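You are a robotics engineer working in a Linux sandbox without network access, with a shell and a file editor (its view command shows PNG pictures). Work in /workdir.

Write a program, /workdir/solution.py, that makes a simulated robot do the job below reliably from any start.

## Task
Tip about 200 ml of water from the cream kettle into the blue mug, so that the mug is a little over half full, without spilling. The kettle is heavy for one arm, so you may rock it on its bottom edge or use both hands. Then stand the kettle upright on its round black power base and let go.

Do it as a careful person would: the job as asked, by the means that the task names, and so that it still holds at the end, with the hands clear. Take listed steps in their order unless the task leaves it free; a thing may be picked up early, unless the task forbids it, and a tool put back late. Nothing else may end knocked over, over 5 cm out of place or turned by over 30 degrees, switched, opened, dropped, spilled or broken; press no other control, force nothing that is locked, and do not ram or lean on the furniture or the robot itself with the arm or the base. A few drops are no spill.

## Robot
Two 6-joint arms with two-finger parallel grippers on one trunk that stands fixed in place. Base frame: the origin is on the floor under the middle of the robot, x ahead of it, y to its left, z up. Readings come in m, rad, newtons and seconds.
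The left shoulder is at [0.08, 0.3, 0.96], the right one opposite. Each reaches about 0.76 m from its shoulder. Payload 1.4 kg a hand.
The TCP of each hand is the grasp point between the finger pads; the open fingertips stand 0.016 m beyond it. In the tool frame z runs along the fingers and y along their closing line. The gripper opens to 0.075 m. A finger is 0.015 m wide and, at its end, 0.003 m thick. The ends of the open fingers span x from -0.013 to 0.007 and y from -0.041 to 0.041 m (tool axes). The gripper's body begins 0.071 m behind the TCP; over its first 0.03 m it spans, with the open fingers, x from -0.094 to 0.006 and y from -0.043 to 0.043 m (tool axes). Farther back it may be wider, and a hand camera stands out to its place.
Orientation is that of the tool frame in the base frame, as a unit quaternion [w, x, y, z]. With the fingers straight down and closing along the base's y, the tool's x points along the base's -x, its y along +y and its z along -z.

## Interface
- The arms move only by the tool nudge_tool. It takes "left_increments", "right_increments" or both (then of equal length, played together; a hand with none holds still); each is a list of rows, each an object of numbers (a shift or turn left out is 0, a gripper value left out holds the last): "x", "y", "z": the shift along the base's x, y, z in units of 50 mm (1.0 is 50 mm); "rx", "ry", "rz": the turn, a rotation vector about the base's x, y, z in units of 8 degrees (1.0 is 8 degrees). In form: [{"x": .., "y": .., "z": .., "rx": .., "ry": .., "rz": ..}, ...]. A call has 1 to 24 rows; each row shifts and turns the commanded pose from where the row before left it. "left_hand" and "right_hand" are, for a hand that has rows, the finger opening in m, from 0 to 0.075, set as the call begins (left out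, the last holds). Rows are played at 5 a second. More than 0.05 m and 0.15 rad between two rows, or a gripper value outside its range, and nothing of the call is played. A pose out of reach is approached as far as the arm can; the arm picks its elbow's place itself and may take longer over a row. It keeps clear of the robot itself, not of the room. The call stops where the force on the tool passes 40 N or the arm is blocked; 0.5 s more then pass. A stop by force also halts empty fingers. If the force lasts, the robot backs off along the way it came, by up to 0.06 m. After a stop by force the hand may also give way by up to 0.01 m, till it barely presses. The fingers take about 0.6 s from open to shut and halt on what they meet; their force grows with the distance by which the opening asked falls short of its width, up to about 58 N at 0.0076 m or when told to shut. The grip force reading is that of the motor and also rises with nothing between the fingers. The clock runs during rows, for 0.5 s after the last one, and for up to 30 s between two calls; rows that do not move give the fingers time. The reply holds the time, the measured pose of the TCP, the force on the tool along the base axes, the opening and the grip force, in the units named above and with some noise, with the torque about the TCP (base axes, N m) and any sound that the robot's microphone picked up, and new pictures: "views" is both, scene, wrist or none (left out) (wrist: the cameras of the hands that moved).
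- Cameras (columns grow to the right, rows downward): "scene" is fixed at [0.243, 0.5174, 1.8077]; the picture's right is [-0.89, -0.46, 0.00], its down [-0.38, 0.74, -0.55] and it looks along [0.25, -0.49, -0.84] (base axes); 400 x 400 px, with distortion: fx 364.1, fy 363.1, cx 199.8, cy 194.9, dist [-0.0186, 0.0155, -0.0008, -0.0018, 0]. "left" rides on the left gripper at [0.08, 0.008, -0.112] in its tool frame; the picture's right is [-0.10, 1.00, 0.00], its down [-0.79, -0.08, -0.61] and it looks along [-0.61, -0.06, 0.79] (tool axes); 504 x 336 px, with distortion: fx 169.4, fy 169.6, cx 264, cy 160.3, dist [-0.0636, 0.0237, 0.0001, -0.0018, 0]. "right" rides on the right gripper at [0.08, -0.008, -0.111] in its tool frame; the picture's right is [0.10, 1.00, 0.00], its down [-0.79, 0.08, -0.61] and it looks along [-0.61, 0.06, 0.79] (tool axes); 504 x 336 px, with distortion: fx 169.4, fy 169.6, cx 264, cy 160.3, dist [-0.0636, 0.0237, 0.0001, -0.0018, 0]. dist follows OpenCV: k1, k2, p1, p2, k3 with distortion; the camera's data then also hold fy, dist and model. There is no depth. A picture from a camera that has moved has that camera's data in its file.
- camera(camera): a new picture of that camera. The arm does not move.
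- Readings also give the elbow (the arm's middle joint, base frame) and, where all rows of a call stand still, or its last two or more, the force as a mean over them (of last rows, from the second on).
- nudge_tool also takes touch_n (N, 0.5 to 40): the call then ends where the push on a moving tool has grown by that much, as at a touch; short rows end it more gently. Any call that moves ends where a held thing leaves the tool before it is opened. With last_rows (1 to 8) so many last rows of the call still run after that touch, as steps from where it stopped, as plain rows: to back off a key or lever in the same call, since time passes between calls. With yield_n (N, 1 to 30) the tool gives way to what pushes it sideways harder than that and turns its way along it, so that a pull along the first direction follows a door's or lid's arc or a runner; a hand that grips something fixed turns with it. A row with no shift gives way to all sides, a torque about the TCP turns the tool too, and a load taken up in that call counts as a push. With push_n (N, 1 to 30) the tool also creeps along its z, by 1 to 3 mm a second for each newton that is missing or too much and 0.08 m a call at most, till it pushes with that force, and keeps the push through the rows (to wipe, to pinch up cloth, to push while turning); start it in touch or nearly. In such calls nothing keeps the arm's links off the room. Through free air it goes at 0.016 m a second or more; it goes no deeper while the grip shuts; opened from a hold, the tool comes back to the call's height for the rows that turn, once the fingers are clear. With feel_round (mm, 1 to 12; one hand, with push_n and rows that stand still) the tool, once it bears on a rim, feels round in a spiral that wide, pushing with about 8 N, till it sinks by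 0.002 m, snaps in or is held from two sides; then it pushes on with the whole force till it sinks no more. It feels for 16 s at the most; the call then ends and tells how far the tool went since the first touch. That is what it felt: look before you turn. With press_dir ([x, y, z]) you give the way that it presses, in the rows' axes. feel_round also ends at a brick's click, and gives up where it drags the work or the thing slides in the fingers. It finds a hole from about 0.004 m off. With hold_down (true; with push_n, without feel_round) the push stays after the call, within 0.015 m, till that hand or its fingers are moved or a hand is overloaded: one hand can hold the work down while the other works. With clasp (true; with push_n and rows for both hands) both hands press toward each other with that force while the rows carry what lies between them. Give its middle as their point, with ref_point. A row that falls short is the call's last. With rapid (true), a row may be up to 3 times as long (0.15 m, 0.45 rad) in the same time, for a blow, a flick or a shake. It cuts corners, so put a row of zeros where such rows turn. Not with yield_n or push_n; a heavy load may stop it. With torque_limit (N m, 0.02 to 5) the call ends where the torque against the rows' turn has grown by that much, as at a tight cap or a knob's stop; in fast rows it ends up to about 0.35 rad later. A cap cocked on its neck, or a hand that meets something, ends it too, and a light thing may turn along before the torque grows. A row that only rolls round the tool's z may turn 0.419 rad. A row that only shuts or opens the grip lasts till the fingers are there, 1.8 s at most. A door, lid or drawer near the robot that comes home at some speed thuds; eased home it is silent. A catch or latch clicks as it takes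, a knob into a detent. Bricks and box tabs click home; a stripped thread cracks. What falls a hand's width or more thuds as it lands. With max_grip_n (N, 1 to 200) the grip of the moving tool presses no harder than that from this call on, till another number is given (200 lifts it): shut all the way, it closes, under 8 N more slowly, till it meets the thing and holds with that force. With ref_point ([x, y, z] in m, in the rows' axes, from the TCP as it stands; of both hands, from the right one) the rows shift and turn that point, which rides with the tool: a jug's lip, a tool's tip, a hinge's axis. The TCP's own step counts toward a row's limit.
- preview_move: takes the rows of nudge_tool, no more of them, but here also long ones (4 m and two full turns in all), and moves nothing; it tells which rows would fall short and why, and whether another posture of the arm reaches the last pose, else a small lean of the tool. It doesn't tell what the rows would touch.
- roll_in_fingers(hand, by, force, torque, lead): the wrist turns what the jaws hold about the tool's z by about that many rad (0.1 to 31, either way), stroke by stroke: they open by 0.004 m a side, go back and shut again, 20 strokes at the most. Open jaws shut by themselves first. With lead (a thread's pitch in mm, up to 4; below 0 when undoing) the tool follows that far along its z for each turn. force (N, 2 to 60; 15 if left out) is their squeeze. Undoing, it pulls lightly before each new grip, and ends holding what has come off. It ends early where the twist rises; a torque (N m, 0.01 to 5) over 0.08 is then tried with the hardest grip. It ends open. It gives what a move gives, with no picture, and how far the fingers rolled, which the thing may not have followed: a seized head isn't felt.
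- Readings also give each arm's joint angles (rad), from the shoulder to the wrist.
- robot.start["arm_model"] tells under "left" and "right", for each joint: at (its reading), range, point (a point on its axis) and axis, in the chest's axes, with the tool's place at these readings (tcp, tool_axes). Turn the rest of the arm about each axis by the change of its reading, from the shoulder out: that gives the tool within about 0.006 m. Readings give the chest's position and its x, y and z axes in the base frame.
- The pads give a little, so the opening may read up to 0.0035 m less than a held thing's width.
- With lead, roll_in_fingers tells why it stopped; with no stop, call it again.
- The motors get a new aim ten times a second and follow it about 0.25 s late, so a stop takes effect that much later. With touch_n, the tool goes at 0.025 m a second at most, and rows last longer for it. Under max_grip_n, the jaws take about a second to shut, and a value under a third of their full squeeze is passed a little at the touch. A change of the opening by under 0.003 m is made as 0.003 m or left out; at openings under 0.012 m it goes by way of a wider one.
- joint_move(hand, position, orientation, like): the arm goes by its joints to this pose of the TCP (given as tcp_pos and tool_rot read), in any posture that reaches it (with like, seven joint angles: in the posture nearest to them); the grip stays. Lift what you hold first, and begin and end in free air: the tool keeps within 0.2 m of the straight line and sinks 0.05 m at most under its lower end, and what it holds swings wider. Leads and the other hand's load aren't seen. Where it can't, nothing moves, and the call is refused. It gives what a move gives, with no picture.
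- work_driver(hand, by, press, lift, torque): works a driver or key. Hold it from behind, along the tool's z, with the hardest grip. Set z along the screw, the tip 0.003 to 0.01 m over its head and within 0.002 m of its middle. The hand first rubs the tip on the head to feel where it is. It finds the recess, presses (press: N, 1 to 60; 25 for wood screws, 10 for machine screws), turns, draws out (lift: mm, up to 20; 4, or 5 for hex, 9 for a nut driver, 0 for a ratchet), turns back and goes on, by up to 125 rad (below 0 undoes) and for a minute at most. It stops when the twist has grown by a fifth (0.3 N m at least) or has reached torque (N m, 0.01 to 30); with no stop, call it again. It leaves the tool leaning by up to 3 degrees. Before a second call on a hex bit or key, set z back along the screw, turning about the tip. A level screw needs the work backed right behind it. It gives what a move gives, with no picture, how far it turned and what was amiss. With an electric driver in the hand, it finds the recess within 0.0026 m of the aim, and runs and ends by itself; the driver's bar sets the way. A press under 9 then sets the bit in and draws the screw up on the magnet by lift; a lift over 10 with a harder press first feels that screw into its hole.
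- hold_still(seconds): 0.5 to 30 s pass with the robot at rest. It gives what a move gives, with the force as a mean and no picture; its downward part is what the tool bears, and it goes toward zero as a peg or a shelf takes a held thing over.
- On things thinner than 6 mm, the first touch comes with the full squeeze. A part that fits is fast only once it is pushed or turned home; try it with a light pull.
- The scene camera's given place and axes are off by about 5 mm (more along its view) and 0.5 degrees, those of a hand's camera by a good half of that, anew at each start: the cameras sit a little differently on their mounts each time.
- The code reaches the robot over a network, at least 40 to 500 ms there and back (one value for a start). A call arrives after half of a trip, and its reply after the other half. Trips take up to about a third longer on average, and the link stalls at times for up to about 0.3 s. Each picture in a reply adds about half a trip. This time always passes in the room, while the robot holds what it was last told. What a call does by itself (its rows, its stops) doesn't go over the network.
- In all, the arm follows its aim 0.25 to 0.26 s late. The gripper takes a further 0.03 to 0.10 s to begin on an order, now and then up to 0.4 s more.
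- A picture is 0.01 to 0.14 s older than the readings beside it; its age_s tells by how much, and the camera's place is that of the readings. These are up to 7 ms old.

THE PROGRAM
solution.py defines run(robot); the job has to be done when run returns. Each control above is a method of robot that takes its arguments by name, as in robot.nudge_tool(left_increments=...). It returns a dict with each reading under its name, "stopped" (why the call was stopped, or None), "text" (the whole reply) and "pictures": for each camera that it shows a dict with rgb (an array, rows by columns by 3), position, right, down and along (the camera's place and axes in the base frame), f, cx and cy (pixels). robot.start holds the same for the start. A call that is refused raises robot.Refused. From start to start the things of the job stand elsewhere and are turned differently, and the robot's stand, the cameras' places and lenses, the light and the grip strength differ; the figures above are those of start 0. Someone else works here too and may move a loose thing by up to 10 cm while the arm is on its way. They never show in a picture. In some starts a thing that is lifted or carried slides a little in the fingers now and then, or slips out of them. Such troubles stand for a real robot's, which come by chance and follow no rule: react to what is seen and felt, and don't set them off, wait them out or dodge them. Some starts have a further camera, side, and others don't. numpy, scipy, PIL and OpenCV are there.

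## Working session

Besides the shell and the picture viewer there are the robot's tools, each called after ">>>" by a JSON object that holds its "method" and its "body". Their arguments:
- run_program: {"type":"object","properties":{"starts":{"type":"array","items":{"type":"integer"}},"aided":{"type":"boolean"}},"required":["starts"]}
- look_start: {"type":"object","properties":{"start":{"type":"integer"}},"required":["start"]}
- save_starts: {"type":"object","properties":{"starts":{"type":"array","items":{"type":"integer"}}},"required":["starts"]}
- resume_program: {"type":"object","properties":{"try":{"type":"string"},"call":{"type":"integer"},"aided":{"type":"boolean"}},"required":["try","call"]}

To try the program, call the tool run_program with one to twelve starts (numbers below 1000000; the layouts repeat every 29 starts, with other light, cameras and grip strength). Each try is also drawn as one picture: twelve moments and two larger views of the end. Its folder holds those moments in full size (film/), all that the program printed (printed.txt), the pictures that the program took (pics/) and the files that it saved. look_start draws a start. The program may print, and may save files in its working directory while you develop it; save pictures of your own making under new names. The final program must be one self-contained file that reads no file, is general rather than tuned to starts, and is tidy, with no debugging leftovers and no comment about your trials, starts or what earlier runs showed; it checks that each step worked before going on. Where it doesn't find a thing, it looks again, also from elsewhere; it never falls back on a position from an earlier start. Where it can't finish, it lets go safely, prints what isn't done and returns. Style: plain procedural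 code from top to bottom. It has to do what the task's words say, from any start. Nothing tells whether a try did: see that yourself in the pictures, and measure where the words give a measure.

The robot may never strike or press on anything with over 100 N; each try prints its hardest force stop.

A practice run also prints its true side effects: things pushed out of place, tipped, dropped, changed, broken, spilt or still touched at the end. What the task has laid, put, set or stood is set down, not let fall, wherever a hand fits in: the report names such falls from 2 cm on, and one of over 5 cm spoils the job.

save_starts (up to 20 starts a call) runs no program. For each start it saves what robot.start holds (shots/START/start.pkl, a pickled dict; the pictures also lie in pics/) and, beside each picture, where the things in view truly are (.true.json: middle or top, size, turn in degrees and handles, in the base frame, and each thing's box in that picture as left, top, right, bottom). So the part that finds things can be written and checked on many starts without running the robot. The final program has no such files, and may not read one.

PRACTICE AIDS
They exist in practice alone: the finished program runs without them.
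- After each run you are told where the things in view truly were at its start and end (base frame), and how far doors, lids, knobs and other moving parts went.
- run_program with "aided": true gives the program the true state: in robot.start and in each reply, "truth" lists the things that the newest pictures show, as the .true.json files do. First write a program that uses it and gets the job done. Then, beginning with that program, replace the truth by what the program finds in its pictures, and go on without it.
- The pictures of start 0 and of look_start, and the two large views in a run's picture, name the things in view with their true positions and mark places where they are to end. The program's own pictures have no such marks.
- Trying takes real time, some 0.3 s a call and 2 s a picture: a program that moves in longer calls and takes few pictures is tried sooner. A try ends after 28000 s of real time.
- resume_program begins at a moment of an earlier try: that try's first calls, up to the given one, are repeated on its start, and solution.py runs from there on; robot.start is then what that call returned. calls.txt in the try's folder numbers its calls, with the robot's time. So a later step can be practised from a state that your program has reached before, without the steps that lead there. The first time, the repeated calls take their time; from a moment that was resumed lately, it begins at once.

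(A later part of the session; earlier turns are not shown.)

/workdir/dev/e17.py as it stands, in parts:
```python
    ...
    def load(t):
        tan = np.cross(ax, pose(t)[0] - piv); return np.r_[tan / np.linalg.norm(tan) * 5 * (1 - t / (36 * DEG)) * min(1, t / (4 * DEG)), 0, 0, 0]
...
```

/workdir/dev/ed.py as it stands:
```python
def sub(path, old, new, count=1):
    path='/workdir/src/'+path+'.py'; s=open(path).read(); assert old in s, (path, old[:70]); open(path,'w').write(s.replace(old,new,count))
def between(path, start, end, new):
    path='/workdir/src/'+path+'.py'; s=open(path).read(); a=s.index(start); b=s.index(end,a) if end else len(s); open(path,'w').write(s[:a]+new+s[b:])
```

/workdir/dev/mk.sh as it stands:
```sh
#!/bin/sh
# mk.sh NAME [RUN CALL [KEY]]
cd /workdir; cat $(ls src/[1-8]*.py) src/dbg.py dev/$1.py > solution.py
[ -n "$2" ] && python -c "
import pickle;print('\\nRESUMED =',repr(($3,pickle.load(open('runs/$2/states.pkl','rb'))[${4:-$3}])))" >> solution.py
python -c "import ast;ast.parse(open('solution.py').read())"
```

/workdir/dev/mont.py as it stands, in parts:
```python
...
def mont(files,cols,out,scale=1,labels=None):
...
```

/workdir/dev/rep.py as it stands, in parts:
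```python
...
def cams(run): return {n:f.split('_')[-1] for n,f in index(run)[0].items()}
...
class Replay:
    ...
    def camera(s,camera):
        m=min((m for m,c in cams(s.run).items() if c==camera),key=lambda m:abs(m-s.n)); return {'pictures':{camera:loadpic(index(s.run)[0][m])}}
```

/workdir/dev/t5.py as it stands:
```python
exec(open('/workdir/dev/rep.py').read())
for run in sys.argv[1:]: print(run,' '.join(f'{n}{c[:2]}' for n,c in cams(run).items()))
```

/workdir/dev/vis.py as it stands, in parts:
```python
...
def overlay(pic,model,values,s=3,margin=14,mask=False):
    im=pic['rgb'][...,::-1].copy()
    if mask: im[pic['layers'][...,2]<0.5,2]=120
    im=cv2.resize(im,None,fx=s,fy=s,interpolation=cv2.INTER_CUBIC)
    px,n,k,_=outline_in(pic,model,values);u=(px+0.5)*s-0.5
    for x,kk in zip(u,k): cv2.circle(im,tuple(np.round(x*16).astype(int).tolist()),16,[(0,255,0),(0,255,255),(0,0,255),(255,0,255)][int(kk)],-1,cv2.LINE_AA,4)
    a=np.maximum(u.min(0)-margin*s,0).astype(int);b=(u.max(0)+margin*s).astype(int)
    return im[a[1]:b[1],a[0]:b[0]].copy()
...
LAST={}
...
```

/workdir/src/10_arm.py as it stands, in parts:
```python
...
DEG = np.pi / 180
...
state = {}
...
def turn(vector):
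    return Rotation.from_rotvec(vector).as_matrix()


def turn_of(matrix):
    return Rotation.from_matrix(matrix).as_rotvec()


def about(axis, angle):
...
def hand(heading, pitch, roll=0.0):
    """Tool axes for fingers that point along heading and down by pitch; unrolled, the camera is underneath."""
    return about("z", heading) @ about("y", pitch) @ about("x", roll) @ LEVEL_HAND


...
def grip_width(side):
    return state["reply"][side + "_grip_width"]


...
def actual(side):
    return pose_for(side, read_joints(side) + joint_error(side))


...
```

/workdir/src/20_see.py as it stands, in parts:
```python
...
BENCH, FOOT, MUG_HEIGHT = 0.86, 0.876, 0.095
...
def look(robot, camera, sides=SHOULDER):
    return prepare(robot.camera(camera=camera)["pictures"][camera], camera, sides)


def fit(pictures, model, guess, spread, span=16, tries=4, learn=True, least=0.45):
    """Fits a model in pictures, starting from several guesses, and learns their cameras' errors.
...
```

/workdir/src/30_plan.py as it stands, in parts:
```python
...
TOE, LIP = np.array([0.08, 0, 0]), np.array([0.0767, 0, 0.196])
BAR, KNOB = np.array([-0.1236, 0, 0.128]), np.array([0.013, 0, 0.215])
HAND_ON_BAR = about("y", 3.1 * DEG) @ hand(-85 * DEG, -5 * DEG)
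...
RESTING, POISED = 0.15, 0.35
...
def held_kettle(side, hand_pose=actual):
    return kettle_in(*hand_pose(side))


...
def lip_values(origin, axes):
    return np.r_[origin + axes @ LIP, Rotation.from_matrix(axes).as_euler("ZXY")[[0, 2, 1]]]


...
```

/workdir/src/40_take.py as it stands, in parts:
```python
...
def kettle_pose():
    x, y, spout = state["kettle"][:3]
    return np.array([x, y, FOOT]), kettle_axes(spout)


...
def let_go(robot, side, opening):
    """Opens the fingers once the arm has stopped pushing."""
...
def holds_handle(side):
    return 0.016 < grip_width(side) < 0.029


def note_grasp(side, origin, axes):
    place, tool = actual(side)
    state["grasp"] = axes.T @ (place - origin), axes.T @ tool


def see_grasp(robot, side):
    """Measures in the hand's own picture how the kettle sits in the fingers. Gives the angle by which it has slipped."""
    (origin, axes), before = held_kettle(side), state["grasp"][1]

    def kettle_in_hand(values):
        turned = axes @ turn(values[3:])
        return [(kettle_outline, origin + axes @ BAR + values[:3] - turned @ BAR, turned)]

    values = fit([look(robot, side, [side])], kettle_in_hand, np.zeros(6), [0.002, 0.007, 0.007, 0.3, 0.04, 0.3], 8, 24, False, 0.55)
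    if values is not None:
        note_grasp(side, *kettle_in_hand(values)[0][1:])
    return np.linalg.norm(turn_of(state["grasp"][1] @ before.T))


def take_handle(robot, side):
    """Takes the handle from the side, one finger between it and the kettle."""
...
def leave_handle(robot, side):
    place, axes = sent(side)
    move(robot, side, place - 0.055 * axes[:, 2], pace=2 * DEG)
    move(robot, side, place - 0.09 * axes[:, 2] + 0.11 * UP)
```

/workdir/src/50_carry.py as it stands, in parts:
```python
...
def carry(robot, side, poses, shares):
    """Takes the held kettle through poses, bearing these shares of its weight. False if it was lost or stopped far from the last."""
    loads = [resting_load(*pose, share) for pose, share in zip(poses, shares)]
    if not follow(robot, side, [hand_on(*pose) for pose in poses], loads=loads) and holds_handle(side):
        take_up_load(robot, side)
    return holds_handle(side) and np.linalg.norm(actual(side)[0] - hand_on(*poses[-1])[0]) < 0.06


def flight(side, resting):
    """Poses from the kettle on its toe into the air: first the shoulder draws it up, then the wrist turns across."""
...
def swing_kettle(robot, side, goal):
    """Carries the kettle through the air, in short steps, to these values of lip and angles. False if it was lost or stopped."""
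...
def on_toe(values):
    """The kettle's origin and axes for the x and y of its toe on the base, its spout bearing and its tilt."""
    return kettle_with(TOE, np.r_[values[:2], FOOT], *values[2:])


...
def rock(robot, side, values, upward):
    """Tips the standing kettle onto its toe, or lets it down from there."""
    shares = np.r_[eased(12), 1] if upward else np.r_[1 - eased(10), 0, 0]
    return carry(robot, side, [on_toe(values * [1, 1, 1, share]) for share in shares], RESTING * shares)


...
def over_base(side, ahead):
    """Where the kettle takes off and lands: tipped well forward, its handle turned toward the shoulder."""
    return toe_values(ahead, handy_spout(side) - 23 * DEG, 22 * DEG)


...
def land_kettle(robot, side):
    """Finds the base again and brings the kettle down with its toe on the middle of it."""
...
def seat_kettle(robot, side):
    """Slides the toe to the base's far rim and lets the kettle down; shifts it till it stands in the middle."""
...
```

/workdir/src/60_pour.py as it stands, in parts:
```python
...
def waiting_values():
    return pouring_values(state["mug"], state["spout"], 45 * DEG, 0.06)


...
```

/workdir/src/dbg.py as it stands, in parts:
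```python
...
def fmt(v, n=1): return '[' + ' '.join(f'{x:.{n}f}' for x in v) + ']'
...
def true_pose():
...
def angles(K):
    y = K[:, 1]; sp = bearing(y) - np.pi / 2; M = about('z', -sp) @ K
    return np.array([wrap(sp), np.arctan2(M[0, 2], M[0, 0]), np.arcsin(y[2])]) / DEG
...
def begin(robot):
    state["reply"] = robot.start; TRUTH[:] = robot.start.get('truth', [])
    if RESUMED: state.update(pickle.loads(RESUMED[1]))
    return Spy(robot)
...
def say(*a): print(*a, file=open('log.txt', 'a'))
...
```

```bash
cd /workdir; grep -v "xxx" runs/065_start79/log.txt | head -40 | cut -c1-200; python dev/t5.py 065_start79 | cut -c1-400
```

```text
  fit0 fingers le[0.0 0.0 0.0 0.0 0.0 0.0]q0.93/1.00 d[]
  fit1 fingers ri[0.0 0.0 0.0 0.0 0.0 0.0]q0.79/1.00 d[]
  fit2 standing_ scq0.84/1.00 ri[-0.7 -0.8 -0.5 0.9 0.7 3.1]q0.87/0.90 d[-5 4 -1 0 -0] err[2 -3]-1
  fit3 standing_ scq0.83/0.75 ri[-0.3 -0.2 -0.6 0.7 0.3 3.4]q0.82/0.68 d[2 1 -7 -0 0] err[4 -3]-1
  fit4 standing_ scq0.84/1.00 ri[-0.3 -0.2 -1.0 0.9 0.3 3.5]q0.85/0.93 d[-0 0 0 0 -0] err[3 -2]-0
  fit5 standing_ scq0.84/0.75 ri[-0.2 0.1 -1.0 0.8 0.3 3.5]q0.83/0.68 d[0 1 -6 -0 0] err[4 -1]-1
  fit6 standing_ scq0.84/1.00 ri[-0.3 0.1 -1.3 0.9 0.3 3.6]q0.85/0.93 d[-0 0 -1 0 -0] err[4 -1]-1
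  fit7 standing_ scq0.83/0.74 ri[-0.2 0.3 -1.3 0.8 0.3 3.6]q0.84/0.67 d[0 0 -9 -0 0] err[4 -1]-1
  fit8 standing_ scq0.84/1.00 ri[-0.3 0.3 -1.6 1.0 0.3 3.6]q0.85/0.93 d[-0 0 -1 1 -0] err[4 -0]-1
  fit9 standing_ scq0.84/0.74 ri[-0.2 0.4 -1.5 1.0 0.3 3.5]q0.82/0.66 d[0 -0 -9 -0 0] err[4 -0]-1
  fit10 standing_ scq0.84/1.00 ri[-0.2 0.4 -1.7 1.2 0.4 3.6]q0.86/0.91 d[-0 0 -2 0 -0] err[4 0]-1
  fit11 standing_ scq0.83/0.73 ri[-0.2 0.5 -1.6 1.0 0.4 3.6]q0.82/0.65 d[0 -0 -7 -0 0] err[4 0]-1
  fit12 standing_ scq0.84/1.00 ri[-0.2 0.5 -1.8 1.2 0.4 3.6]q0.86/0.91 d[-0 0 -0 0 -0] err[4 1]-1
  fit13 standing_ scq0.83/0.74 ri[-0.2 0.6 -1.8 1.1 0.4 3.5]q0.84/0.67 d[0 -0 -5 -0 -0] err[4 1]-1
  fit14 standing_ scq0.85/1.00 ri[-0.2 0.5 -1.9 1.3 0.4 3.6]q0.86/0.91 d[-0 0 -2 0 -0] err[4 1]-1
  fit15 standing_ scq0.83/0.74 ri[-0.1 0.6 -1.9 1.2 0.4 3.6]q0.83/0.67 d[0 -0 -7 -0 0] err[4 1]-1
  fit16 standing_ scq0.84/1.00 ri[-0.2 0.6 -2.1 1.3 0.4 3.7]q0.86/0.92 d[-0 0 -2 0 -0] err[4 1]-1
  fit17 standing_ scq0.83/0.74 ri[-0.1 0.7 -2.0 1.2 0.4 3.6]q0.82/0.67 d[0 -0 -9 -0 0] err[4 1]-1
  fit18 standing_ scq0.84/1.00 ri[-0.2 0.7 -2.2 1.4 0.3 3.6]q0.85/0.92 d[-0 0 -3 1 -0] err[4 1]-1
065_start79 2le 4ri 5sc 7sc 8ri 10sc 11ri 14sc 15si 20sc 21ri 23sc 24ri 27sc 28si 33sc 34ri 36sc 37ri 40sc 41si 46sc 47ri 49sc 50ri 53sc 54si 59sc 60ri 62sc 63ri 66sc 67si 72sc 73ri 75sc 76ri 79sc 80si 85sc 86ri 88sc 89ri 92sc 93si 98sc 99ri 101sc 102ri 105sc 106si 111sc 112ri
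```

```bash
cd /workdir; cat > dev/t11.py <<'E'
import pickle,glob,sys,os,numpy as np
for run in sorted(glob.glob('runs/06[0-9]_*')+glob.glob('runs/059_*')):
    if not os.path.exists(run+'/states.pkl'): continue
    S=pickle.load(open(run+'/states.pkl','rb')); out=[]; last=None
    for n in sorted(S):
        s=pickle.loads(S[n]); r=s['reply']
        if 'left_grip_width' not in r: continue
        w,f=r['left_grip_width']*1000,r['left_gripper_force']
        if 15<w<30 and f>20:
            if last is None or abs(w-last)>0.45: out.append(f"{n}:{w:.1f}/{f:.0f}"); last=w
    print(run[5:],' '.join(out)[:230])
E
python dev/t11.py
```

```text
059_start0 19:22.9/33
059_start10 19:23.0/31 88:23.7/53 90:23.2/53
059_start17 
059_start2 19:22.1/32 86:25.9/54 88:24.6/47 92:23.8/54 93:23.2/54 142:25.9/54 144:24.6/54 146:23.8/54 188:25.9/54 190:24.8/54 193:23.0/54
060_start0 19:22.9/46
060_start1 19:21.5/55 86:22.6/55 89:25.2/55 91:22.9/55
060_start14 19:22.4/45
060_start17 102:23.1/56 104:22.3/52
060_start2 19:21.9/54 55:22.4/54 88:25.1/54 93:23.0/54 194:25.7/54 196:23.0/54 215:23.5/54 218:22.7/54
060_start6 19:22.0/46 50:22.8/59
061_start2 99:23.0/54
062_start2 99:23.0/54
063_start2 88:22.7/54 107:22.1/54 112:23.0/54 114:21.9/54 123:24.3/54 124:23.8/54 130:23.0/54 137:26.2/55 139:25.7/54 143:23.0/54 151:22.1/55
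064_start2 88:22.7/54 100:25.4/54 109:23.0/54
065_start61 19:22.6/45 55:21.3/44 75:23.0/44
065_start62 19:22.8/52
065_start63 19:22.1/53 55:22.7/53 124:25.4/52 135:24.7/53 139:24.1/53 193:22.9/53
065_start65 19:22.8/50
065_start67 19:22.7/45 121:22.0/58 122:22.9/57
065_start68 19:22.6/53 93:25.6/53 95:23.4/53 97:22.8/54
065_start69 19:22.0/47 37:22.6/47 38:22.0/43 55:22.6/47
065_start71 19:21.8/53 51:22.4/52 59:21.8/52 60:22.3/52
065_start73 19:21.8/54 70:22.9/54
065_start78 18:22.8/51
065_start79 
065_start81 85:22.8/58
```

```bash
cd /workdir; cat dev/e43.py | cut -c1-220; for r in 064_start2 063_start2; do echo == $r; grep -v "fit.*standing_\|fit.*tipped\|^pour" runs/$r/log.txt | head -42 | cut -c1-190; done
```

```text
def run(robot):
    robot = begin(robot); side='left'
    def show(tag):
        TELL(robot,side,tag); r=state['reply']; A=measured(side)[1]
        say('     ',f"g{r[side+'_gripper_force']:.0f} Mtool{fmt(np.array(r[side+'_moment'])@A,2)} told-q{fmt((joints_for(side,*state[side]['told'])[0]-read_joints(side))/DEG)}")
    def peek():
        g=state['grasp']; see_grasp(robot,side); state['grasp']=g
    origin, axes = kettle_pose()
    rocked = np.r_[(origin + axes @ TOE)[:2], state["kettle"][2], 9 * DEG]
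    show('start')
    for a,b in ((0,0.33),(0.33,0.66),(0.66,1)):
        shares=np.r_[np.linspace(a,b,4)[1:],b]
        carry(robot, side, [on_toe(rocked * [1, 1, 1, s]) for s in shares], RESTING * shares); show(f'rock {b}'); peek()
    p=on_toe(rocked); t0=state['reply']['clock']
    ok=step(robot,side,hand_on(*p),resting_load(*p,RESTING)); show(f"jm on toe {ok} {state['reply']['clock']-t0:.1f}")
    drawn = over_base(side, -0.05); poses = flight(side, drawn)
    walk(robot, side, rocked, drawn, (RESTING, 0.55, POISED)); show('walked'); peek()
    carry(robot, side, poses, np.interp(np.arange(len(poses)), [-1, 2], [POISED, 1])); show('lifted'); peek()
    fill_mug(robot, side)
    land_kettle(robot, side)
    seat_kettle(robot, side)
    let_go(robot, side, 0.05)
    leave_handle(robot, side)
    say('level',state['level'],kettle_seated(robot))
== 064_start2
start #88 t188 e[0 2 1] r[-0 -0 0] w22.7 lag7 F[-6 2 1] K[0.772 0.086] y-139 t0 B[0.772 0.090] y-45
    true [41.3 0.1 -0.0] true-held [8 -4 -0][-0.2 0.1 -0.0] toe [8 -4 -0] toe on base [77 -3 -0]
      g54 Mtool[-0.10 0.07 0.00] told-q[-0.3 1.1 -1.2 0.6 -0.1 0.2]
rock 0.33 #90 t189 e[1 3 -2] r[1 -1 1] w22.7 lag46 F[-8 -0 -5] K[0.776 0.087] y-139 t2 B[0.772 0.090] y-45
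    true [41.2 1.9 0.3] true-held [8 -12 -3][-1.1 0.1 0.1] toe [7 -12 -3] toe on base [77 -4 -1]
      g54 Mtool[-0.08 -0.18 0.27] told-q[1.1 -0.8 -2.5 -3.5 1.3 -1.0]
  fit0 kettle_in le[0.8 2.1 -1.8 5.1 0.4 -1.1]q0.73/0.35 d[-2 2 -3 -3 -15 10]
rock 0.66 #93 t194 e[1 5 0] r[1 -1 0] w22.7 lag59 F[-9 1 -7] K[0.780 0.092] y-139 t5 B[0.772 0.090] y-45
    true [41.0 5.0 0.2] true-held [7 -12 -4][-1.0 0.1 0.0] toe [7 -12 -4] toe on base [78 -3 -0]
      g54 Mtool[0.22 -0.35 0.01] told-q[1.0 -0.9 -3.1 -5.4 1.8 -0.3]
  fit1 kettle_in le[0.8 2.1 -1.8 5.1 0.4 -1.1]q0.64/0.35 d[-0 1 -2 11 -9 27]
rock 1 #96 t199 e[2 5 -1] r[1 -1 1] w22.7 lag59 F[-10 1 -4] K[0.785 0.096] y-139 t8 B[0.772 0.090] y-45
    true [41.6 7.9 0.3] true-held [7 -12 -4][-0.7 0.1 0.3] toe [6 -12 -4] toe on base [79 -3 -1]
      g54 Mtool[0.06 -0.26 0.02] told-q[1.0 -0.7 -3.4 -5.2 1.3 -0.1]
  fit2 kettle_in le[0.8 2.1 -1.8 5.1 0.4 -1.1]q0.60/0.36 d[-0 -0 -1 9 -4 32]
jm on toe True 3.9 #99 t203 e[3 5 -0] r[1 -1 1] w22.7 lag58 F[-10 1 -4] K[0.786 0.096] y-139 t8 B[0.772 0.090] y-45
    true [41.3 8.2 0.3] true-held [7 -13 -5][-1.0 0.3 0.1] toe [6 -13 -5] toe on base [79 -4 -2]
      g54 Mtool[-0.04 -0.06 0.06] told-q[1.0 -1.0 -2.7 -5.8 1.4 -0.1]
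walked #102 t210 e[1 3 1] r[0 -0 0] w25.4 lag20 F[1 -1 1] K[0.709 0.075] y-162 t14 B[0.772 0.090] y-45
    true [17.0 13.5 4.9] true-held [8 -29 4][-5.2 -5.2 4.4] toe [19 -4 1] toe on base [-11 14 -1]
      g54 Mtool[-0.02 -0.25 0.03] told-q[0.7 -0.9 -0.2 -2.0 1.7 -0.1]
  fit3 kettle_in le[0.8 2.1 -1.8 5.1 0.4 -1.1]q0.59/0.38 d[0 -2 -13 173 -59 -42]
lifted #105 t218 e[1 0 6] r[0 -2 0] w25.4 lag87 F[-5 0 -22] K[0.489 0.112] y-174 t35 B[0.772 0.090] y-45
    true [3.0 34.3 5.4] true-held [-2 -23 -24][-7.0 2.1 5.7] toe [-10 5 -20] toe on base [-276 49 205]
      g54 Mtool[-0.19 -0.16 -0.50] told-q[0.2 -4.9 -4.1 -12.3 0.6 2.0]
  fit4 kettle_in le[0.8 2.1 -1.8 5.1 0.4 -1.1]q0.70/0.38 d[-1 -3 -1 161 23 -6]
  fit5 kettle_in le[0.8 2.1 -1.8 5.1 0.4 -1.1]q0.60/0.39 d[-4 -3 -4 196 35 -95]
  fit38 kettle_in le[0.8 2.2 -1.8 5.0 0.4 -1.1]q0.67/0.39 d[1 -3 2 -1 -20 26]
  fit39 bare_base scq0.79/1.00 d[-0 0]
  fit40 bare_base scq0.79/1.00 d[-0 -0]
landed #215 t319 e[1 2 5] r[0 -3 1] w22.7 lag41 F[-8 2 -2] K[0.737 0.075] y-163 t21 B[0.772 0.090] y-45
    true [16.0 21.2 2.0] true-held [6 -20 -19][-3.6 2.3 2.7] toe [-5 -10 -16] toe on base [-0 -0 -3]
  fit41 resting_k siq0.60/0.98 scq0.79/0.62 d[1 -4 -15 4 -8 1 -2]
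down (array([ 0.003, -0.004]), np.float64(0.009119680637833017)) #220 t328 e[1 -1 8] r[-0 -1 0] w22.7 lag18 F[1 -1 3] K[0.776 0.085] y-140 t0 B[0.773 0.090] y-45
    true [40.5 -0.0 -0.0] true-held [12 -10 -10][-1.3 0.4 1.0] toe [9 -8 -10] toe on base [80 -5 0]
  fit42 resting_k siq0.58/1.00 scq0.72/0.94 d[-0 2 -4 -3 6 -0 0]
level 0.058000000000000045 True
== 063_start2
depth -7 up 0 w22.7 g54 Mtool[-0.09 -0.28 0.04] pitch-9.8 true[41.2 0.0 0.1] 
   pitch 7 w22.7 g54 Mtool[-0.23 -0.37 -0.06] pitch-2.7 true[41.9 0.1 0.3] 
   pitch 14 w23.0 g54 Mtool[0.06 -0.45 -0.05] pitch4.4 true[41.6 0.2 0.2] 
   back w22.7 g53 Mtool[0.17 0.39 -0.08] pitch-8.9 true[42.0 -0.1 0.1] 
depth 0 up 0 w22.7 g54 Mtool[-0.03 0.10 -0.12] pitch-10.1 true[41.7 0.0 0.1] 
   pitch 7 w22.7 g54 Mtool[-0.15 -0.61 -0.19] pitch-4.0 true[41.8 -0.1 0.5] 
   pitch 14 w22.7 g54 Mtool[-0.03 -0.82 -0.14] pitch3.3 true[39.0 -0.4 2.8] 
   back w22.7 g54 Mtool[0.13 0.35 -0.07] pitch-9.4 true[39.5 -0.0 -0.1] 
depth 4 up 0 w22.1 g54 Mtool[-0.10 -0.03 -0.09] pitch-9.7 true[39.6 0.0 0.0] 
depth 8 up 0 w23.0 g54 Mtool[-0.18 -0.12 -0.18] pitch-9.3 true[39.9 0.0 0.1] 
   pitch 7 w21.9 g54 Mtool[-0.08 -0.75 -0.18] pitch-3.6 true[39.6 -0.3 1.6] 
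   pitch 14 w22.1 g54 Mtool[-0.02 -0.80 -0.15] pitch4.0 true[37.6 -0.1 3.6] 
   back w21.9 g54 Mtool[0.08 0.45 -0.10] pitch-8.6 true[37.9 -0.1 0.0] 
depth 14 up 0 w24.3 g54 Mtool[-0.13 -0.03 -0.24] pitch-9.7 true[39.1 0.1 0.2] 
depth 0 up 8 w23.0 g54 Mtool[-0.08 -0.30 0.05] pitch-9.1 true[39.1 0.1 0.2] 
depth 0 up 16 w26.2 g55 Mtool[-0.18 0.01 -0.30] pitch-8.8 true[40.0 -0.0 0.1] 
depth 0 up -8 w23.0 g54 Mtool[-0.08 0.16 -0.06] pitch-9.9 true[39.8 0.1 -0.1] 
   pitch 7 w23.0 g54 Mtool[0.01 -0.41 -0.13] pitch-3.5 true[40.4 0.0 0.1] 
   pitch 14 w23.0 g54 Mtool[0.09 -0.34 -0.09] pitch3.7 true[40.5 -0.1 0.2] 
   back w23.0 g54 Mtool[0.12 0.44 -0.03] pitch-8.8 true[40.3 -0.0 0.0] 
depth 8 up -8 w22.1 g55 Mtool[-0.10 -0.06 0.00] pitch-10.0 true[40.4 0.0 0.1] 
   pitch 7 w22.1 g54 Mtool[-0.27 -0.42 -0.07] pitch-3.9 true[40.9 0.0 0.1] 
   pitch 14 w21.9 g54 Mtool[-0.01 -0.75 -0.14] pitch3.6 true[39.9 0.1 0.3] 
   back w22.1 g54 Mtool[0.22 0.38 -0.09] pitch-8.7 true[39.9 -0.1 -0.1] 
```

```bash
cd /workdir; for r in 065_start68 065_start63 065_start62; do echo == $r; grep -v "fit.*standing_\|fit.*tipped\|^pour" runs/$r/log.txt | grep -A14 "^handle" | head -18 | cut -c1-190; done; cat dev/t8.py; cat dev/t10.py
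```

```text
== 065_start68
handle #90 t231 e[1 2 -3] r[-0 0 1] w22.8 lag5 F[-6 3 -0] K[0.761 0.013] y-144 t0 B[0.760 0.017] y-90
  fit13 kettle_in le[-0.7 1.5 -3.3 1.8 3.6 0.4]q0.66/0.38 d[1 1 -2 50 9 -34]
walked #94 t242 e[5 8 2] r[1 -2 2] w25.6 lag62 F[5 -2 -6] K[0.676 0.004] y-161 t12 B[0.760 0.017] y-90
    true [18.8 12.2 1.7] true-held [-22 -9 -2][3.4 -7.8 1.6] toe [2 1 -9] toe on base [-27 19 -2]
lifted #96 t248 e[-6 0 2] r[1 -2 -0] w23.4 lag88 F[2 -2 -15] K[0.451 0.056] y-177 t36 B[0.760 0.017] y-90
    true [1.2 36.0 2.2] true-held [-24 -26 -38][-2.1 4.0 1.6] toe [-36 -19 -31] toe on base [-307 50 197]
  fit14 kettle_in le[-0.7 1.5 -3.3 1.8 3.6 0.4]q0.54/0.49 d[-0 -3 -5 224 109 -115]
  fit27 kettle_in le[-0.8 1.5 -3.3 1.8 3.6 0.3]q0.55/0.48 d[1 -16 -6 207 54 -31]
  fit28 bare_base scq0.73/1.00 d[0 -0]
  fit29 bare_base scq0.84/1.00 d[-0 -0]
landed #148 t320 e[0 0 0] r[0 0 0] w0.0 lag0 F[0 0 -0] K[0.501 -0.040] y-122 t95 B[0.760 0.017] y-90
    true [-89.2 147.4 83.8] true-held [-44 -136 -547][-101.0 145.2 94.0] toe [-211 6 -337] toe on base [-67 -299 58]
  fit30 resting_k scq0.30/1.00 d[-22 10 208 -57 -49 0 1]
  fit31 resting_k scq0.30/1.00 d[-22 10 208 -57 -49 0 1]
== 065_start63
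handle #121 t281 e[2 1 2] r[-0 -0 0] w22.7 lag8 F[-0 1 1] K[0.775 0.085] y-138 t0 B[0.773 0.090] y-45
  fit17 kettle_in le[-0.6 1.2 -2.0 1.7 2.0 -0.1]q0.77/0.32 d[0 0 0 -9 -7 -2]
walked #125 t290 e[12 11 -2] r[0 -2 2] w25.4 lag63 F[7 -1 -0] K[0.708 0.075] y-160 t15 B[0.773 0.090] y-45
    true [19.4 14.8 4.0] true-held [-3 -11 1][-1.6 -5.3 4.3] toe [8 10 -4] toe on base [-16 16 -1]
lifted #127 t295 e[-3 1 6] r[-0 -2 -0] w25.2 lag81 F[-0 -0 -20] K[0.471 0.113] y-173 t34 B[0.773 0.090] y-45
    true [4.0 34.3 4.6] true-held [-12 -18 -23][-4.7 1.7 4.9] toe [-19 4 -19] toe on base [-293 53 203]
  fit18 kettle_in le[-0.6 1.2 -2.0 1.7 2.0 -0.1]q0.67/0.37 d[-1 -9 -2 144 0 -48]
  fit38 kettle_in le[-0.6 1.2 -2.0 1.7 2.0 -0.2]q0.73/0.40 d[-6 6 -6 45 -23 -19]
  fit39 bare_base scq0.68/1.00 d[-1 -1]
  fit40 bare_base scq0.69/1.00 d[0 -0]
landed #194 t380 e[1 3 5] r[0 -2 1] w22.9 lag41 F[-10 2 -2] K[0.735 0.076] y-166 t25 B[0.773 0.090] y-45
    true [11.9 24.3 5.5] true-held [-3 -25 -20][-7.4 4.7 5.9] toe [-24 -2 -13] toe on base [-11 6 -3]
  fit41 resting_k siq0.73/0.92 scq0.81/0.71 d[-6 -7 -40 12 0 -3 -4]
down (array([-0.   , -0.005]), np.float64(0.012119848973788091)) #199 t389 e[-2 -2 2] r[0 -2 -0] w23.0 lag13 F[-2 0 0] K[0.773 0.084] y-141 t0 B[0.773 0.090] y-45
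    true [39.5 0.4 0.4] true-held [2 -5 -7][-2.0 1.9 1.1] toe [-5 -6 -8] toe on base [76 -4 -0]
== 065_start62
handle #128 t285 e[2 2 -1] r[-0 1 1] w22.8 lag6 F[-5 2 1] K[0.772 0.084] y-137 t0 B[0.772 0.090] y-45
  fit17 kettle_in le[-0.1 0.4 -1.9 -0.1 0.5 0.6]q0.72/0.35 d[3 1 2 2 7 -30]
walked #132 t296 e[10 11 -6] r[2 -2 3] w22.8 lag70 F[8 -2 -10] K[0.695 0.078] y-157 t19 B[0.772 0.090] y-45
    true [22.5 18.7 1.9] true-held [-17 -2 -2][1.0 -0.8 0.9] toe [-15 1 -3] toe on base [-33 23 -2]
lifted #134 t301 e[-8 1 1] r[1 -0 -1] w22.8 lag89 F[6 -1 -9] K[0.476 0.114] y-170 t34 B[0.772 0.090] y-45
    true [8.7 34.3 1.8] true-held [-12 -3 -5][0.4 0.2 1.2] toe [-12 -1 -4] toe on base [-284 72 205]
  fit18 kettle_in le[-0.1 0.4 -1.9 -0.1 0.5 0.6]q0.68/0.35 d[0 -2 0 15 0 15]
  fit69 kettle_in le[-0.1 0.4 -1.9 -0.1 0.5 0.6]q0.65/0.35 d[0 -0 -0 3 -2 0]
  fit70 bare_base scq0.77/1.00 d[-1 -0]
  fit71 bare_base scq0.75/1.00 d[0 -0]
landed #239 t407 e[3 1 1] r[0 -0 0] w22.8 lag55 F[5 -0 -3] K[0.735 0.076] y-161 t21 B[0.772 0.090] y-45
    true [19.5 21.1 0.1] true-held [-17 -3 -4][0.4 -0.3 -0.1] toe [-16 -4 -5] toe on base [-2 0 -3]
  fit72 resting_k siq0.58/0.79 scq0.73/0.76 d[-4 -1 -9 -14 -11 -1 0]
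down (array([-0.001,  0.   ]), np.float64(0.017641589991912864)) #244 t416 e[2 2 2] r[-0 -0 0] w22.8 lag5 F[7 -2 2] K[0.768 0.091] y-138 t1 B[0.772 0.090] y-45
    true [41.7 -0.7 -0.5] true-held [-16 -2 0][-0.2 -0.7 -0.1] toe [-14 -1 0] toe on base [79 2 2]
exec(open('/workdir/dev/rep.py').read())
import time
ims=[];names=[]
for run,ns in (('059_start0',(67,74,131)),('059_start2',(87,143,189,196,258)),('059_start10',(89,96,165)),('059_start17',(52,59,135))):
  for n in ns:
    side=cams(run)[n]; R=Replay(run,n); t=time.time(); h0=held_kettle(side); ok=see_grasp(R,side); a=LAST['fit']; h=held_kettle(side); tp=true_pose()
    g=state['grasp']; print(run,n,ok,a[4],a[5],f'{time.time()-t:.1f}s grasp',fmt((g[0]-BAR)*1000,0),fmt(turn_of(g[1]@HAND_ON_BAR.T)/DEG),'true-held',*( (fv(lip_values(*tp)-lip_values(*h0)),'->',fv(lip_values(*tp)-lip_values(*h))) if tp else ()))
    im=overlay(a[0][0],a[1],a[2],2,mask=True); ims.append(cv2.resize(im,None,fx=.6,fy=.6,interpolation=cv2.INTER_AREA));names.append(f'{run[9:]} {n}')
mont(ims[1:13],4,'/workdir/view/a.png',1,names[1:13])
exec(open('/workdir/dev/rep.py').read())
ims=[];names=[]
for a in sys.argv[1:]:
    run,ns=a.split(':'); run=run.replace('_','_start')
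    for n in map(int,ns.split(',')):
        restore(run,n); p=loadpic(index(run)[0][n]); rgb=p['rgb'][150:336,170:350,::-1].astype(float)
        ims.append(cv2.resize(np.clip(255*(rgb/255)**0.55,0,255).astype(np.uint8),None,fx=2.2,fy=2.2,interpolation=cv2.INTER_CUBIC)); names.append(f"{a.split(':')[0]} {n} w{grip_width('left')*1000:.1f}")
mont(ims,4,'/workdir/view/a.png',1,names)
```

```bash
cd /workdir; cp -r src src_c11; cat > dev/t12.py <<'E'
exec(open('/workdir/dev/rep.py').read())
import time
def see2(robot, side):
    origin, axes = held_kettle(side)
    def kettle_in_hand(values):
        turned = axes @ turn(values[3:])
        return [(kettle_outline, origin + axes @ (BAR + values[:3]) - turned @ BAR, turned)]
    values = fit([look(robot, side, [side])], kettle_in_hand, np.zeros(6), [0.002, 0.01, 0.012, 0.25, 0.06, 0.25], 8, 24, False, 0.45)
    if values is not None: note_grasp(side, *kettle_in_hand(values)[0][1:])
ims=[];names=[]
for a in sys.argv[1:]:
  run,ns=a.split(':'); run=run.replace('_','_start'); g=None
  for n in map(int,ns.split(',')):
    side=cams(run)[n]; R=Replay(run,n)
    if g is not None: state['grasp']=g
    see2(R,side); f=LAST['fit']; g=state['grasp']
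    # bar point and direction in the tool frame
    p=g[1].T@(BAR-g[0]); d=g[1].T@np.array([0.054,0,1]); 
    print(run,n,f'q{f[4][0]:.2f}/{f[5][0]:.2f} w{grip_width(side)*1000:.1f} bar in tool',fmt(p*1000,0),'rot',fmt(turn_of(HAND_ON_BAR@g[1].T)/DEG), 'depth at pad middle %.0f'%((p+d*(-0.007-p[0])/d[0])[2]*1000))
    im=overlay(f[0][0],f[1],f[2],2,mask=False); ims.append(cv2.resize(im,None,fx=.6,fy=.6,interpolation=cv2.INTER_AREA));names.append(f'{a.split(":")[0]} {n}')
mont(ims[:12],4,'/workdir/view/a.png',1,names[:12])
E
python dev/t5.py 065_start68 | tr ' ' '\n' | grep le | tr '\n' ' '; echo; python dev/t5.py 065_start63 | tr ' ' '\n' | grep le | tr '\n' ' '; echo;  python dev/t5.py 065_start62 | tr ' ' '\n' | grep le | tr '\n' ' '; echo; python dev/t5.py 064_start2 | tr ' ' '\n' | grep le | tr '\n' ' '
```

```text
3le 10le 13le 28le 31le 46le 49le 64le 79le 82le 91le 104le 134le 158le 163le 169le 175le 
3le 10le 13le 28le 31le 46le 49le 64le 67le 82le 85le 99le 113le 116le 122le 138le 178le 
3le 10le 13le 28le 31le 46le 49le 64le 67le 82le 85le 100le 116le 119le 129le 144le 225le 
91le 94le 97le 103le 106le 118le 198le 
```

```bash
cd /workdir; python dev/t12.py 065_68:91,104,134 065_63:122,138,178 065_62:129,144 064_2:91,103,106,198
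```

```text
065_start68 91 q0.72/0.41 w22.8 bar in tool [-1 -1 5] rot [2.2 -0.0 0.0] depth at pad middle 5
065_start68 104 q0.60/0.50 w22.6 bar in tool [2 0 21] rot [16.3 4.0 -2.1] depth at pad middle 25
065_start68 134 q0.69/0.49 w22.6 bar in tool [16 -1 12] rot [12.5 2.6 -3.2] depth at pad middle 19
065_start63 122 q0.76/0.32 w22.7 bar in tool [2 -2 -3] rot [0.3 -0.5 0.3] depth at pad middle -2
065_start63 138 q0.62/0.39 w24.4 bar in tool [14 -1 1] rot [5.4 -2.2 -3.3] depth at pad middle 5
065_start63 178 q0.76/0.38 w23.7 bar in tool [13 -1 -2] rot [12.5 -1.5 -5.1] depth at pad middle 4
065_start62 129 q0.74/0.36 w22.8 bar in tool [-2 -0 2] rot [-0.2 -0.1 -1.0] depth at pad middle 2
065_start62 144 q0.67/0.36 w22.8 bar in tool [-3 0 3] rot [0.5 -0.2 -0.7] depth at pad middle 3
064_start2 91 q0.71/0.33 w22.7 bar in tool [4 -1 -3] rot [0.5 -0.6 0.0] depth at pad middle -2
064_start2 103 q0.78/0.35 w25.4 bar in tool [16 1 -3] rot [5.6 -5.9 -3.1] depth at pad middle 1
064_start2 106 q0.68/0.38 w25.4 bar in tool [10 -3 2] rot [8.6 0.5 -0.8] depth at pad middle 6
064_start2 198 q0.72/0.40 w22.7 bar in tool [14 -2 8] rot [9.5 -0.5 -3.0] depth at pad middle 14
```

View /workdir/view/a.png

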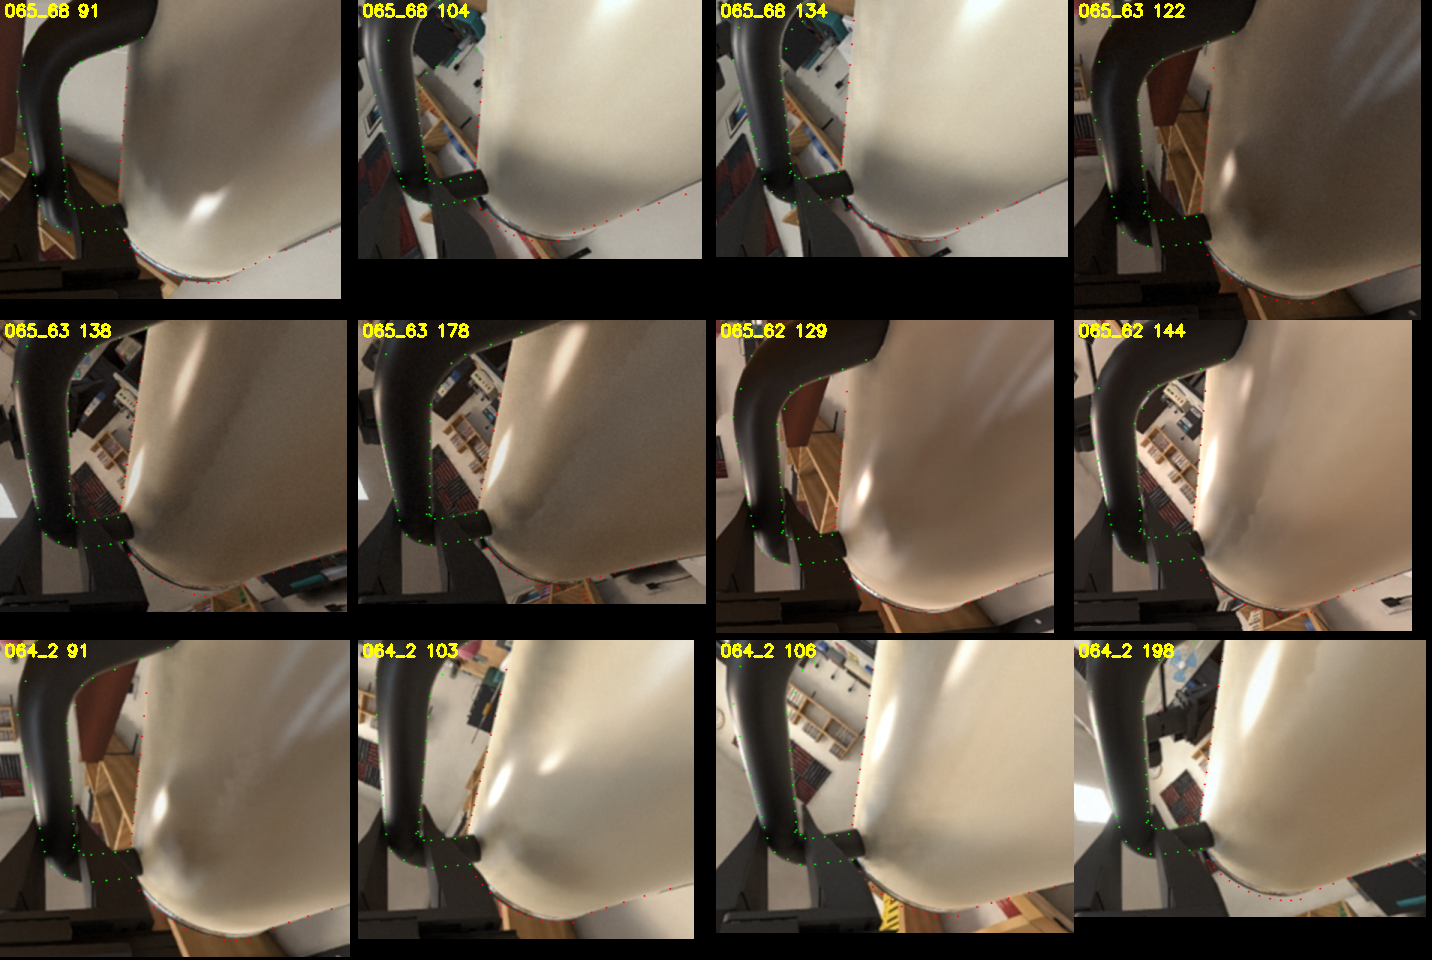

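```bash
cd /workdir; python - <<'E'
exec(open('dev/ed.py').read())
sub('40_take','origin + axes @ BAR + values[:3] - turned @ BAR','origin + axes @ (BAR + values[:3]) - turned @ BAR')
sub('40_take','[0.002, 0.007, 0.007, 0.3, 0.04, 0.3], 8, 24, False, 0.55)','[0.002, 0.01, 0.012, 0.25, 0.06, 0.25], 8, 24, False, 0.5)')
E
cat > dev/e50.py <<'E'
def run(robot):
    global BAR, HAND_ON_BAR
    robot = begin(robot); side='left'
    BAR = np.array([-0.1251, 0, 0.1]); HAND_ON_BAR = about("y", 3.1 * DEG) @ hand(-85 * DEG, 8 * DEG)
    def deeper():
        origin, axes = kettle_pose()
        return origin + axes @ (BAR + 0.008 * HAND_ON_BAR[:, 2]), axes @ HAND_ON_BAR
    globals()['handle_grasp'] = deeper
    def show(tag, peek=True):
        if peek:
            g=state['grasp']; see_grasp(robot,side); h=state['grasp']; state['grasp']=g
            seen=fmt(h[1].T@(BAR-h[0])*1000,0)+fmt(turn_of(HAND_ON_BAR@h[1].T)/DEG)
        robot.camera(camera='scene'); o,K=true_pose(); p,A=actual(side)
        say(f"{tag} #{robot.n} t{state['reply']['clock']:.1f} w{grip_width(side)*1000:.1f} g{state['reply'][side+'_gripper_force']:.0f} tilt{angles(K)[1]:.1f} toez{((o+K@TOE)[2]-FOOT)*1000:.0f} true bar{fmt(A.T@(o+K@BAR-p)*1000,0)}{fmt(turn_of(HAND_ON_BAR@A.T@K)/DEG)}", 'seen '+seen if peek else '')
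    if not take_handle(robot, side): say('no grasp'); return
    origin, axes = kettle_pose()
    rocked = np.r_[(origin + axes @ TOE)[:2], state["kettle"][2], 9 * DEG]
    show('start')
    rock(robot, side, rocked, True); show('rocked')
    drawn = over_base(side, -0.05)
    for k in range(6):
        a,b=rocked+(drawn-rocked)*k/6, rocked+(drawn-rocked)*(k+1)/6
        poses=[on_toe(a+(b-a)*s) for s in (0.25,0.5,0.75,1,1)]
        carry(robot, side, poses, [0.55]*5); show(f'walk{k}', k==5)
    for k in range(3): robot.hold_still(seconds=4); show('hold',False)
    poses = flight(side, drawn)
    carry(robot, side, poses, np.interp(np.arange(len(poses)), [-1, 2], [POISED, 1])); show('lifted')
    for k in range(3): robot.hold_still(seconds=4); show('hold',False)
    for k in range(3):
        swing_kettle(robot, side, waiting_values()); show('waiting')
        if not holds_handle(side): return
        swing_kettle(robot, side, lip_values(*flight(side, over_base(side, 0.0))[-1])); show('back', False)
    land_kettle(robot, side); show('landed')
    seat_kettle(robot, side)
    let_go(robot, side, 0.05)
    leave_handle(robot, side)
E
sed -n '72,92p' runs/065_start68/calls.txt | cut -c1-100; sh dev/mk.sh e50 065_start68 79
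```

```text
72 189.1 s nudge_tool
73 189.6 s camera
74 190.1 s camera
75 196.7 s nudge_tool
76 198.4 s nudge_tool
77 202.7 s nudge_tool
78 203.2 s camera
79 204.5 s camera
80 208.7 s nudge_tool
81 209.1 s camera
82 210.3 s camera
83 217.2 s nudge_tool
84 219.5 s nudge_tool
85 221.0 s nudge_tool
86 222.6 s nudge_tool
87 222.9 s camera
88 227.0 s nudge_tool
89 228.5 s nudge_tool
90 230.8 s nudge_tool
91 231.2 s camera
92 236.7 s nudge_tool
```

>>> {"method": "resume_program", "body": {"try": "065_start68", "call": 79, "aided": true}}

```text
start 68: the program ran to its end; ended at 297 s after 48 calls; force stops 0; side effects: none; picture: runs/066_start68/film.png
truly, at the start (base frame, m): kettle middle [0.76, -0.013, 0.974], turned -90.0 degrees; mug middle [0.448, 0.079, 0.907], turned -61.0 degrees; kettle base middle [0.76, 0.018, 0.871], turned -90.0 degrees; bench tuner power key middle [0.564, -0.296, 0.882], slid to -0.0 (shut 0.0, open 0.002); bench tuner middle [0.56, -0.25, 0.87], turned -90.0 degrees; ukulele g string middle [0.428, -0.328, 0.929], slid to -0.0 (shut 0.0, open 0.003); ukulele c string middle [0.417, -0.328, 0.929], slid to -0.0 (shut 0.0, open 0.003); ukulele e string middle [0.405, -0.327, 0.929], slid to -0.0 (shut 0.0, open 0.003); ukulele a string middle [0.394, -0.327, 0.929], slid to -0.0 (shut 0.0, open 0.003); ukulele middle [0.41, -0.341, 0.894], turned 178.0 degrees; metronome tempo knob middle [0.622, -0.26, 0.896], turned to 135.0 degrees (shut 0.0, open 270.0); metronome run knob middle [0.622, -0.2, 0.896], turned to 0.0 degrees (shut 0.0, open 90.0); metronome rod middle [0.641, -0.23, 0.99], turned to -0.0 degrees (shut -30.0, open 30.0); metronome middle [0.678, -0.23, 0.965], turned -90.0 degrees; parts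 scale tare key middle [0.64, -0.455, 0.884], slid to -0.0 (shut 0.0, open 0.002); foam windscreen middle [0.54, -0.53, 0.889]
truly, at the end (base frame, m): kettle middle [0.561, -0.05, 0.971], turned -149.0 degrees; mug middle [0.447, 0.079, 0.907], turned -61.0 degrees; kettle base middle [0.759, 0.017, 0.871], turned -90.0 degrees; kettle lid middle [0.596, -0.026, 1.067], turned to -0.0 degrees (shut 0.0, open 82.0); ukulele a string middle [0.389, -0.332, 0.929], slid to -0.0 (shut 0.0, open 0.003); ukulele e string middle [0.401, -0.332, 0.929], slid to -0.0 (shut 0.0, open 0.003); ukulele a peg middle [0.359, -0.532, 0.898], turned to 0.0 degrees (shut -180.0, open 180.0); ukulele c string middle [0.412, -0.332, 0.929], slid to -0.0 (shut 0.0, open 0.003); ukulele g string middle [0.424, -0.333, 0.929], slid to -0.0 (shut 0.0, open 0.003); ukulele e peg middle [0.358, -0.569, 0.898], turned to 0.0 degrees (shut -180.0, open 180.0); ukulele g peg middle [0.444, -0.535, 0.898], turned to -0.0 degrees (shut -180.0, open 180.0); ukulele c peg middle [0.443, -0.571, 0.898], turned to -0.0 degrees (shut -180.0, open 180.0); ukulele middle [0.406, -0.345, 0.894], turned 179.0 degrees; kettle switch middle [0.483, 0.013, 0.897], turned to 0.0 degrees (shut 0.0, open 14.0); foam windscreen middle [0.54, -0.53, 0.889]; metronome rod middle [0.641, -0.23, 0.99], turned to -0.0 degrees (shut -30.0, open 30.0)
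truly, parts that move: bench tuner power key slides from 0 (shut) to 2 (open) mm: -0 at the start, -0 to -0 on the way, -0 at the end; ukulele g string slides from 0 (shut) to 3 (open) mm: -0 at the start, -0 to -0 on the way, -0 at the end; ukulele c string slides from 0 (shut) to 3 (open) mm: -0 at the start, -0 to -0 on the way, -0 at the end; ukulele e string slides from 0 (shut) to 3 (open) mm: -0 at the start, -0 to -0 on the way, -0 at the end; ukulele a string slides from 0 (shut) to 3 (open) mm: -0 at the start, -0 to -0 on the way, -0 at the end; metronome tempo knob turns from 0 (shut) to 270 (open) degrees: 135 at the start, 135 to 135 on the way, 135 at the end; metronome run knob turns from 0 (shut) to 90 (open) degrees: 0 at the start, 0 to 0 on the way, 0 at the end; metronome rod turns from -30 (shut) to 30 (open) degrees: -0 at the start, -0 to -0 on the way, -0 at the end
The left arm stopped in row 6 (left hand): the arm was blocked; the commanded pose is now the
The left arm stopped in row 6 (left hand): the arm was blocked; the commanded pose is now the
The left arm stopped in row 6 (left hand): the arm was blocked; the commanded pose is now the
The left arm stopped in row 10 (left hand): the held thing left the tool; the commanded pose
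```

```bash
cd /workdir; grep -v "fit.*standing_\|fit.*tipped" runs/066_start68/log.txt | cut -c1-190
```

```text
handle #88 t225 e[2 -1 -1] r[-0 0 1] w22.2 lag4 F[0 0 1] K[0.762 0.013] y-144 t0 B[0.760 0.017] y-90
  fit1 kettle_in le[-0.7 1.0 -2.3 1.3 3.3 0.3]q0.77/0.36 d[1 1 -1 10 -6 -15]
  fit2 kettle_in le[-0.7 1.0 -2.3 1.3 3.3 0.3]q0.77/0.35 d[0 -0 -0 -1 -2 -0]
start #91 t224.8 w22.2 g53 tilt-0.1 toez0 true bar[-1 -8 -8][0.4 -0.4 -0.4] seen [-0 1 -10][0.9 -0.7 -1.4]
  fit3 kettle_in le[-0.7 1.0 -2.3 1.3 3.3 0.3]q0.79/0.35 d[-0 -0 -0 -3 -4 -6]
rocked #94 t230.4 w22.0 g53 tilt7.9 toez-2 true bar[4 -12 -5][0.5 -0.3 -1.5] seen [-0 0 -10][0.7 -0.8 -1.7]
walk0 #97 t235.4 w22.0 g53 tilt7.4 toez-1 true bar[3 -13 -5][0.5 -0.6 -1.5] 
walk1 #100 t239.8 w22.0 g53 tilt9.4 toez-2 true bar[4 -12 -5][0.4 -0.5 -1.4] 
walk2 #103 t244.1 w22.0 g53 tilt12.0 toez-2 true bar[3 -13 -5][0.3 -0.5 -1.5] 
walk3 #105 t247.1 w22.0 g53 tilt15.3 toez-2 true bar[7 -6 -5][0.5 -0.2 -0.1] 
walk4 #107 t249.6 w25.6 g53 tilt11.8 toez-2 true bar[48 -7 2][5.8 -3.1 1.4] 
  fit4 kettle_in le[-0.7 1.0 -2.3 1.3 3.3 0.3]q0.31/0.40 d[2 -9 -7 271 17 72]
walk5 #110 t252.2 w25.1 g53 tilt11.0 toez-1 true bar[47 -4 2][5.2 -4.2 1.1] seen [-0 0 -11][0.9 -0.6 -1.4]
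hold #112 t252.2 w25.1 g53 tilt11.0 toez-1 true bar[47 -4 2][5.1 -4.3 1.3] 
hold #114 t252.2 w25.1 g53 tilt11.2 toez-1 true bar[47 -4 1][5.3 -4.1 1.2] 
hold #116 t252.2 w25.1 g53 tilt11.1 toez-1 true bar[47 -4 1][5.4 -4.1 1.1] 
  fit5 kettle_in le[-0.7 1.0 -2.3 1.3 3.3 0.3]q0.40/0.35 d[-1 19 -19 35 -85 -215]
lifted #119 t274.3 w0.0 g36 tilt8.0 toez-17 true bar[267 -41 64][8.8 7.2 22.1] seen [-0 0 -11][0.9 -0.6 -1.4]
hold #121 t274.3 w0.0 g36 tilt8.0 toez-17 true bar[267 -41 64][8.8 7.2 22.1] 
hold #123 t274.3 w0.0 g36 tilt8.0 toez-17 true bar[267 -41 64][8.8 7.2 22.1] 
hold #125 t274.3 w0.0 g36 tilt8.0 toez-17 true bar[267 -41 64][8.8 7.2 22.1] 
  fit6 kettle_in le[-0.7 1.0 -2.3 1.3 3.3 0.3]q0.32/0.42 d[-5 -17 1 70 49 70]
waiting #127 t274.3 w0.0 g36 tilt8.0 toez-17 true bar[267 -41 64][8.8 7.2 22.1] seen [-0 0 -11][0.9 -0.6 -1.4]
```

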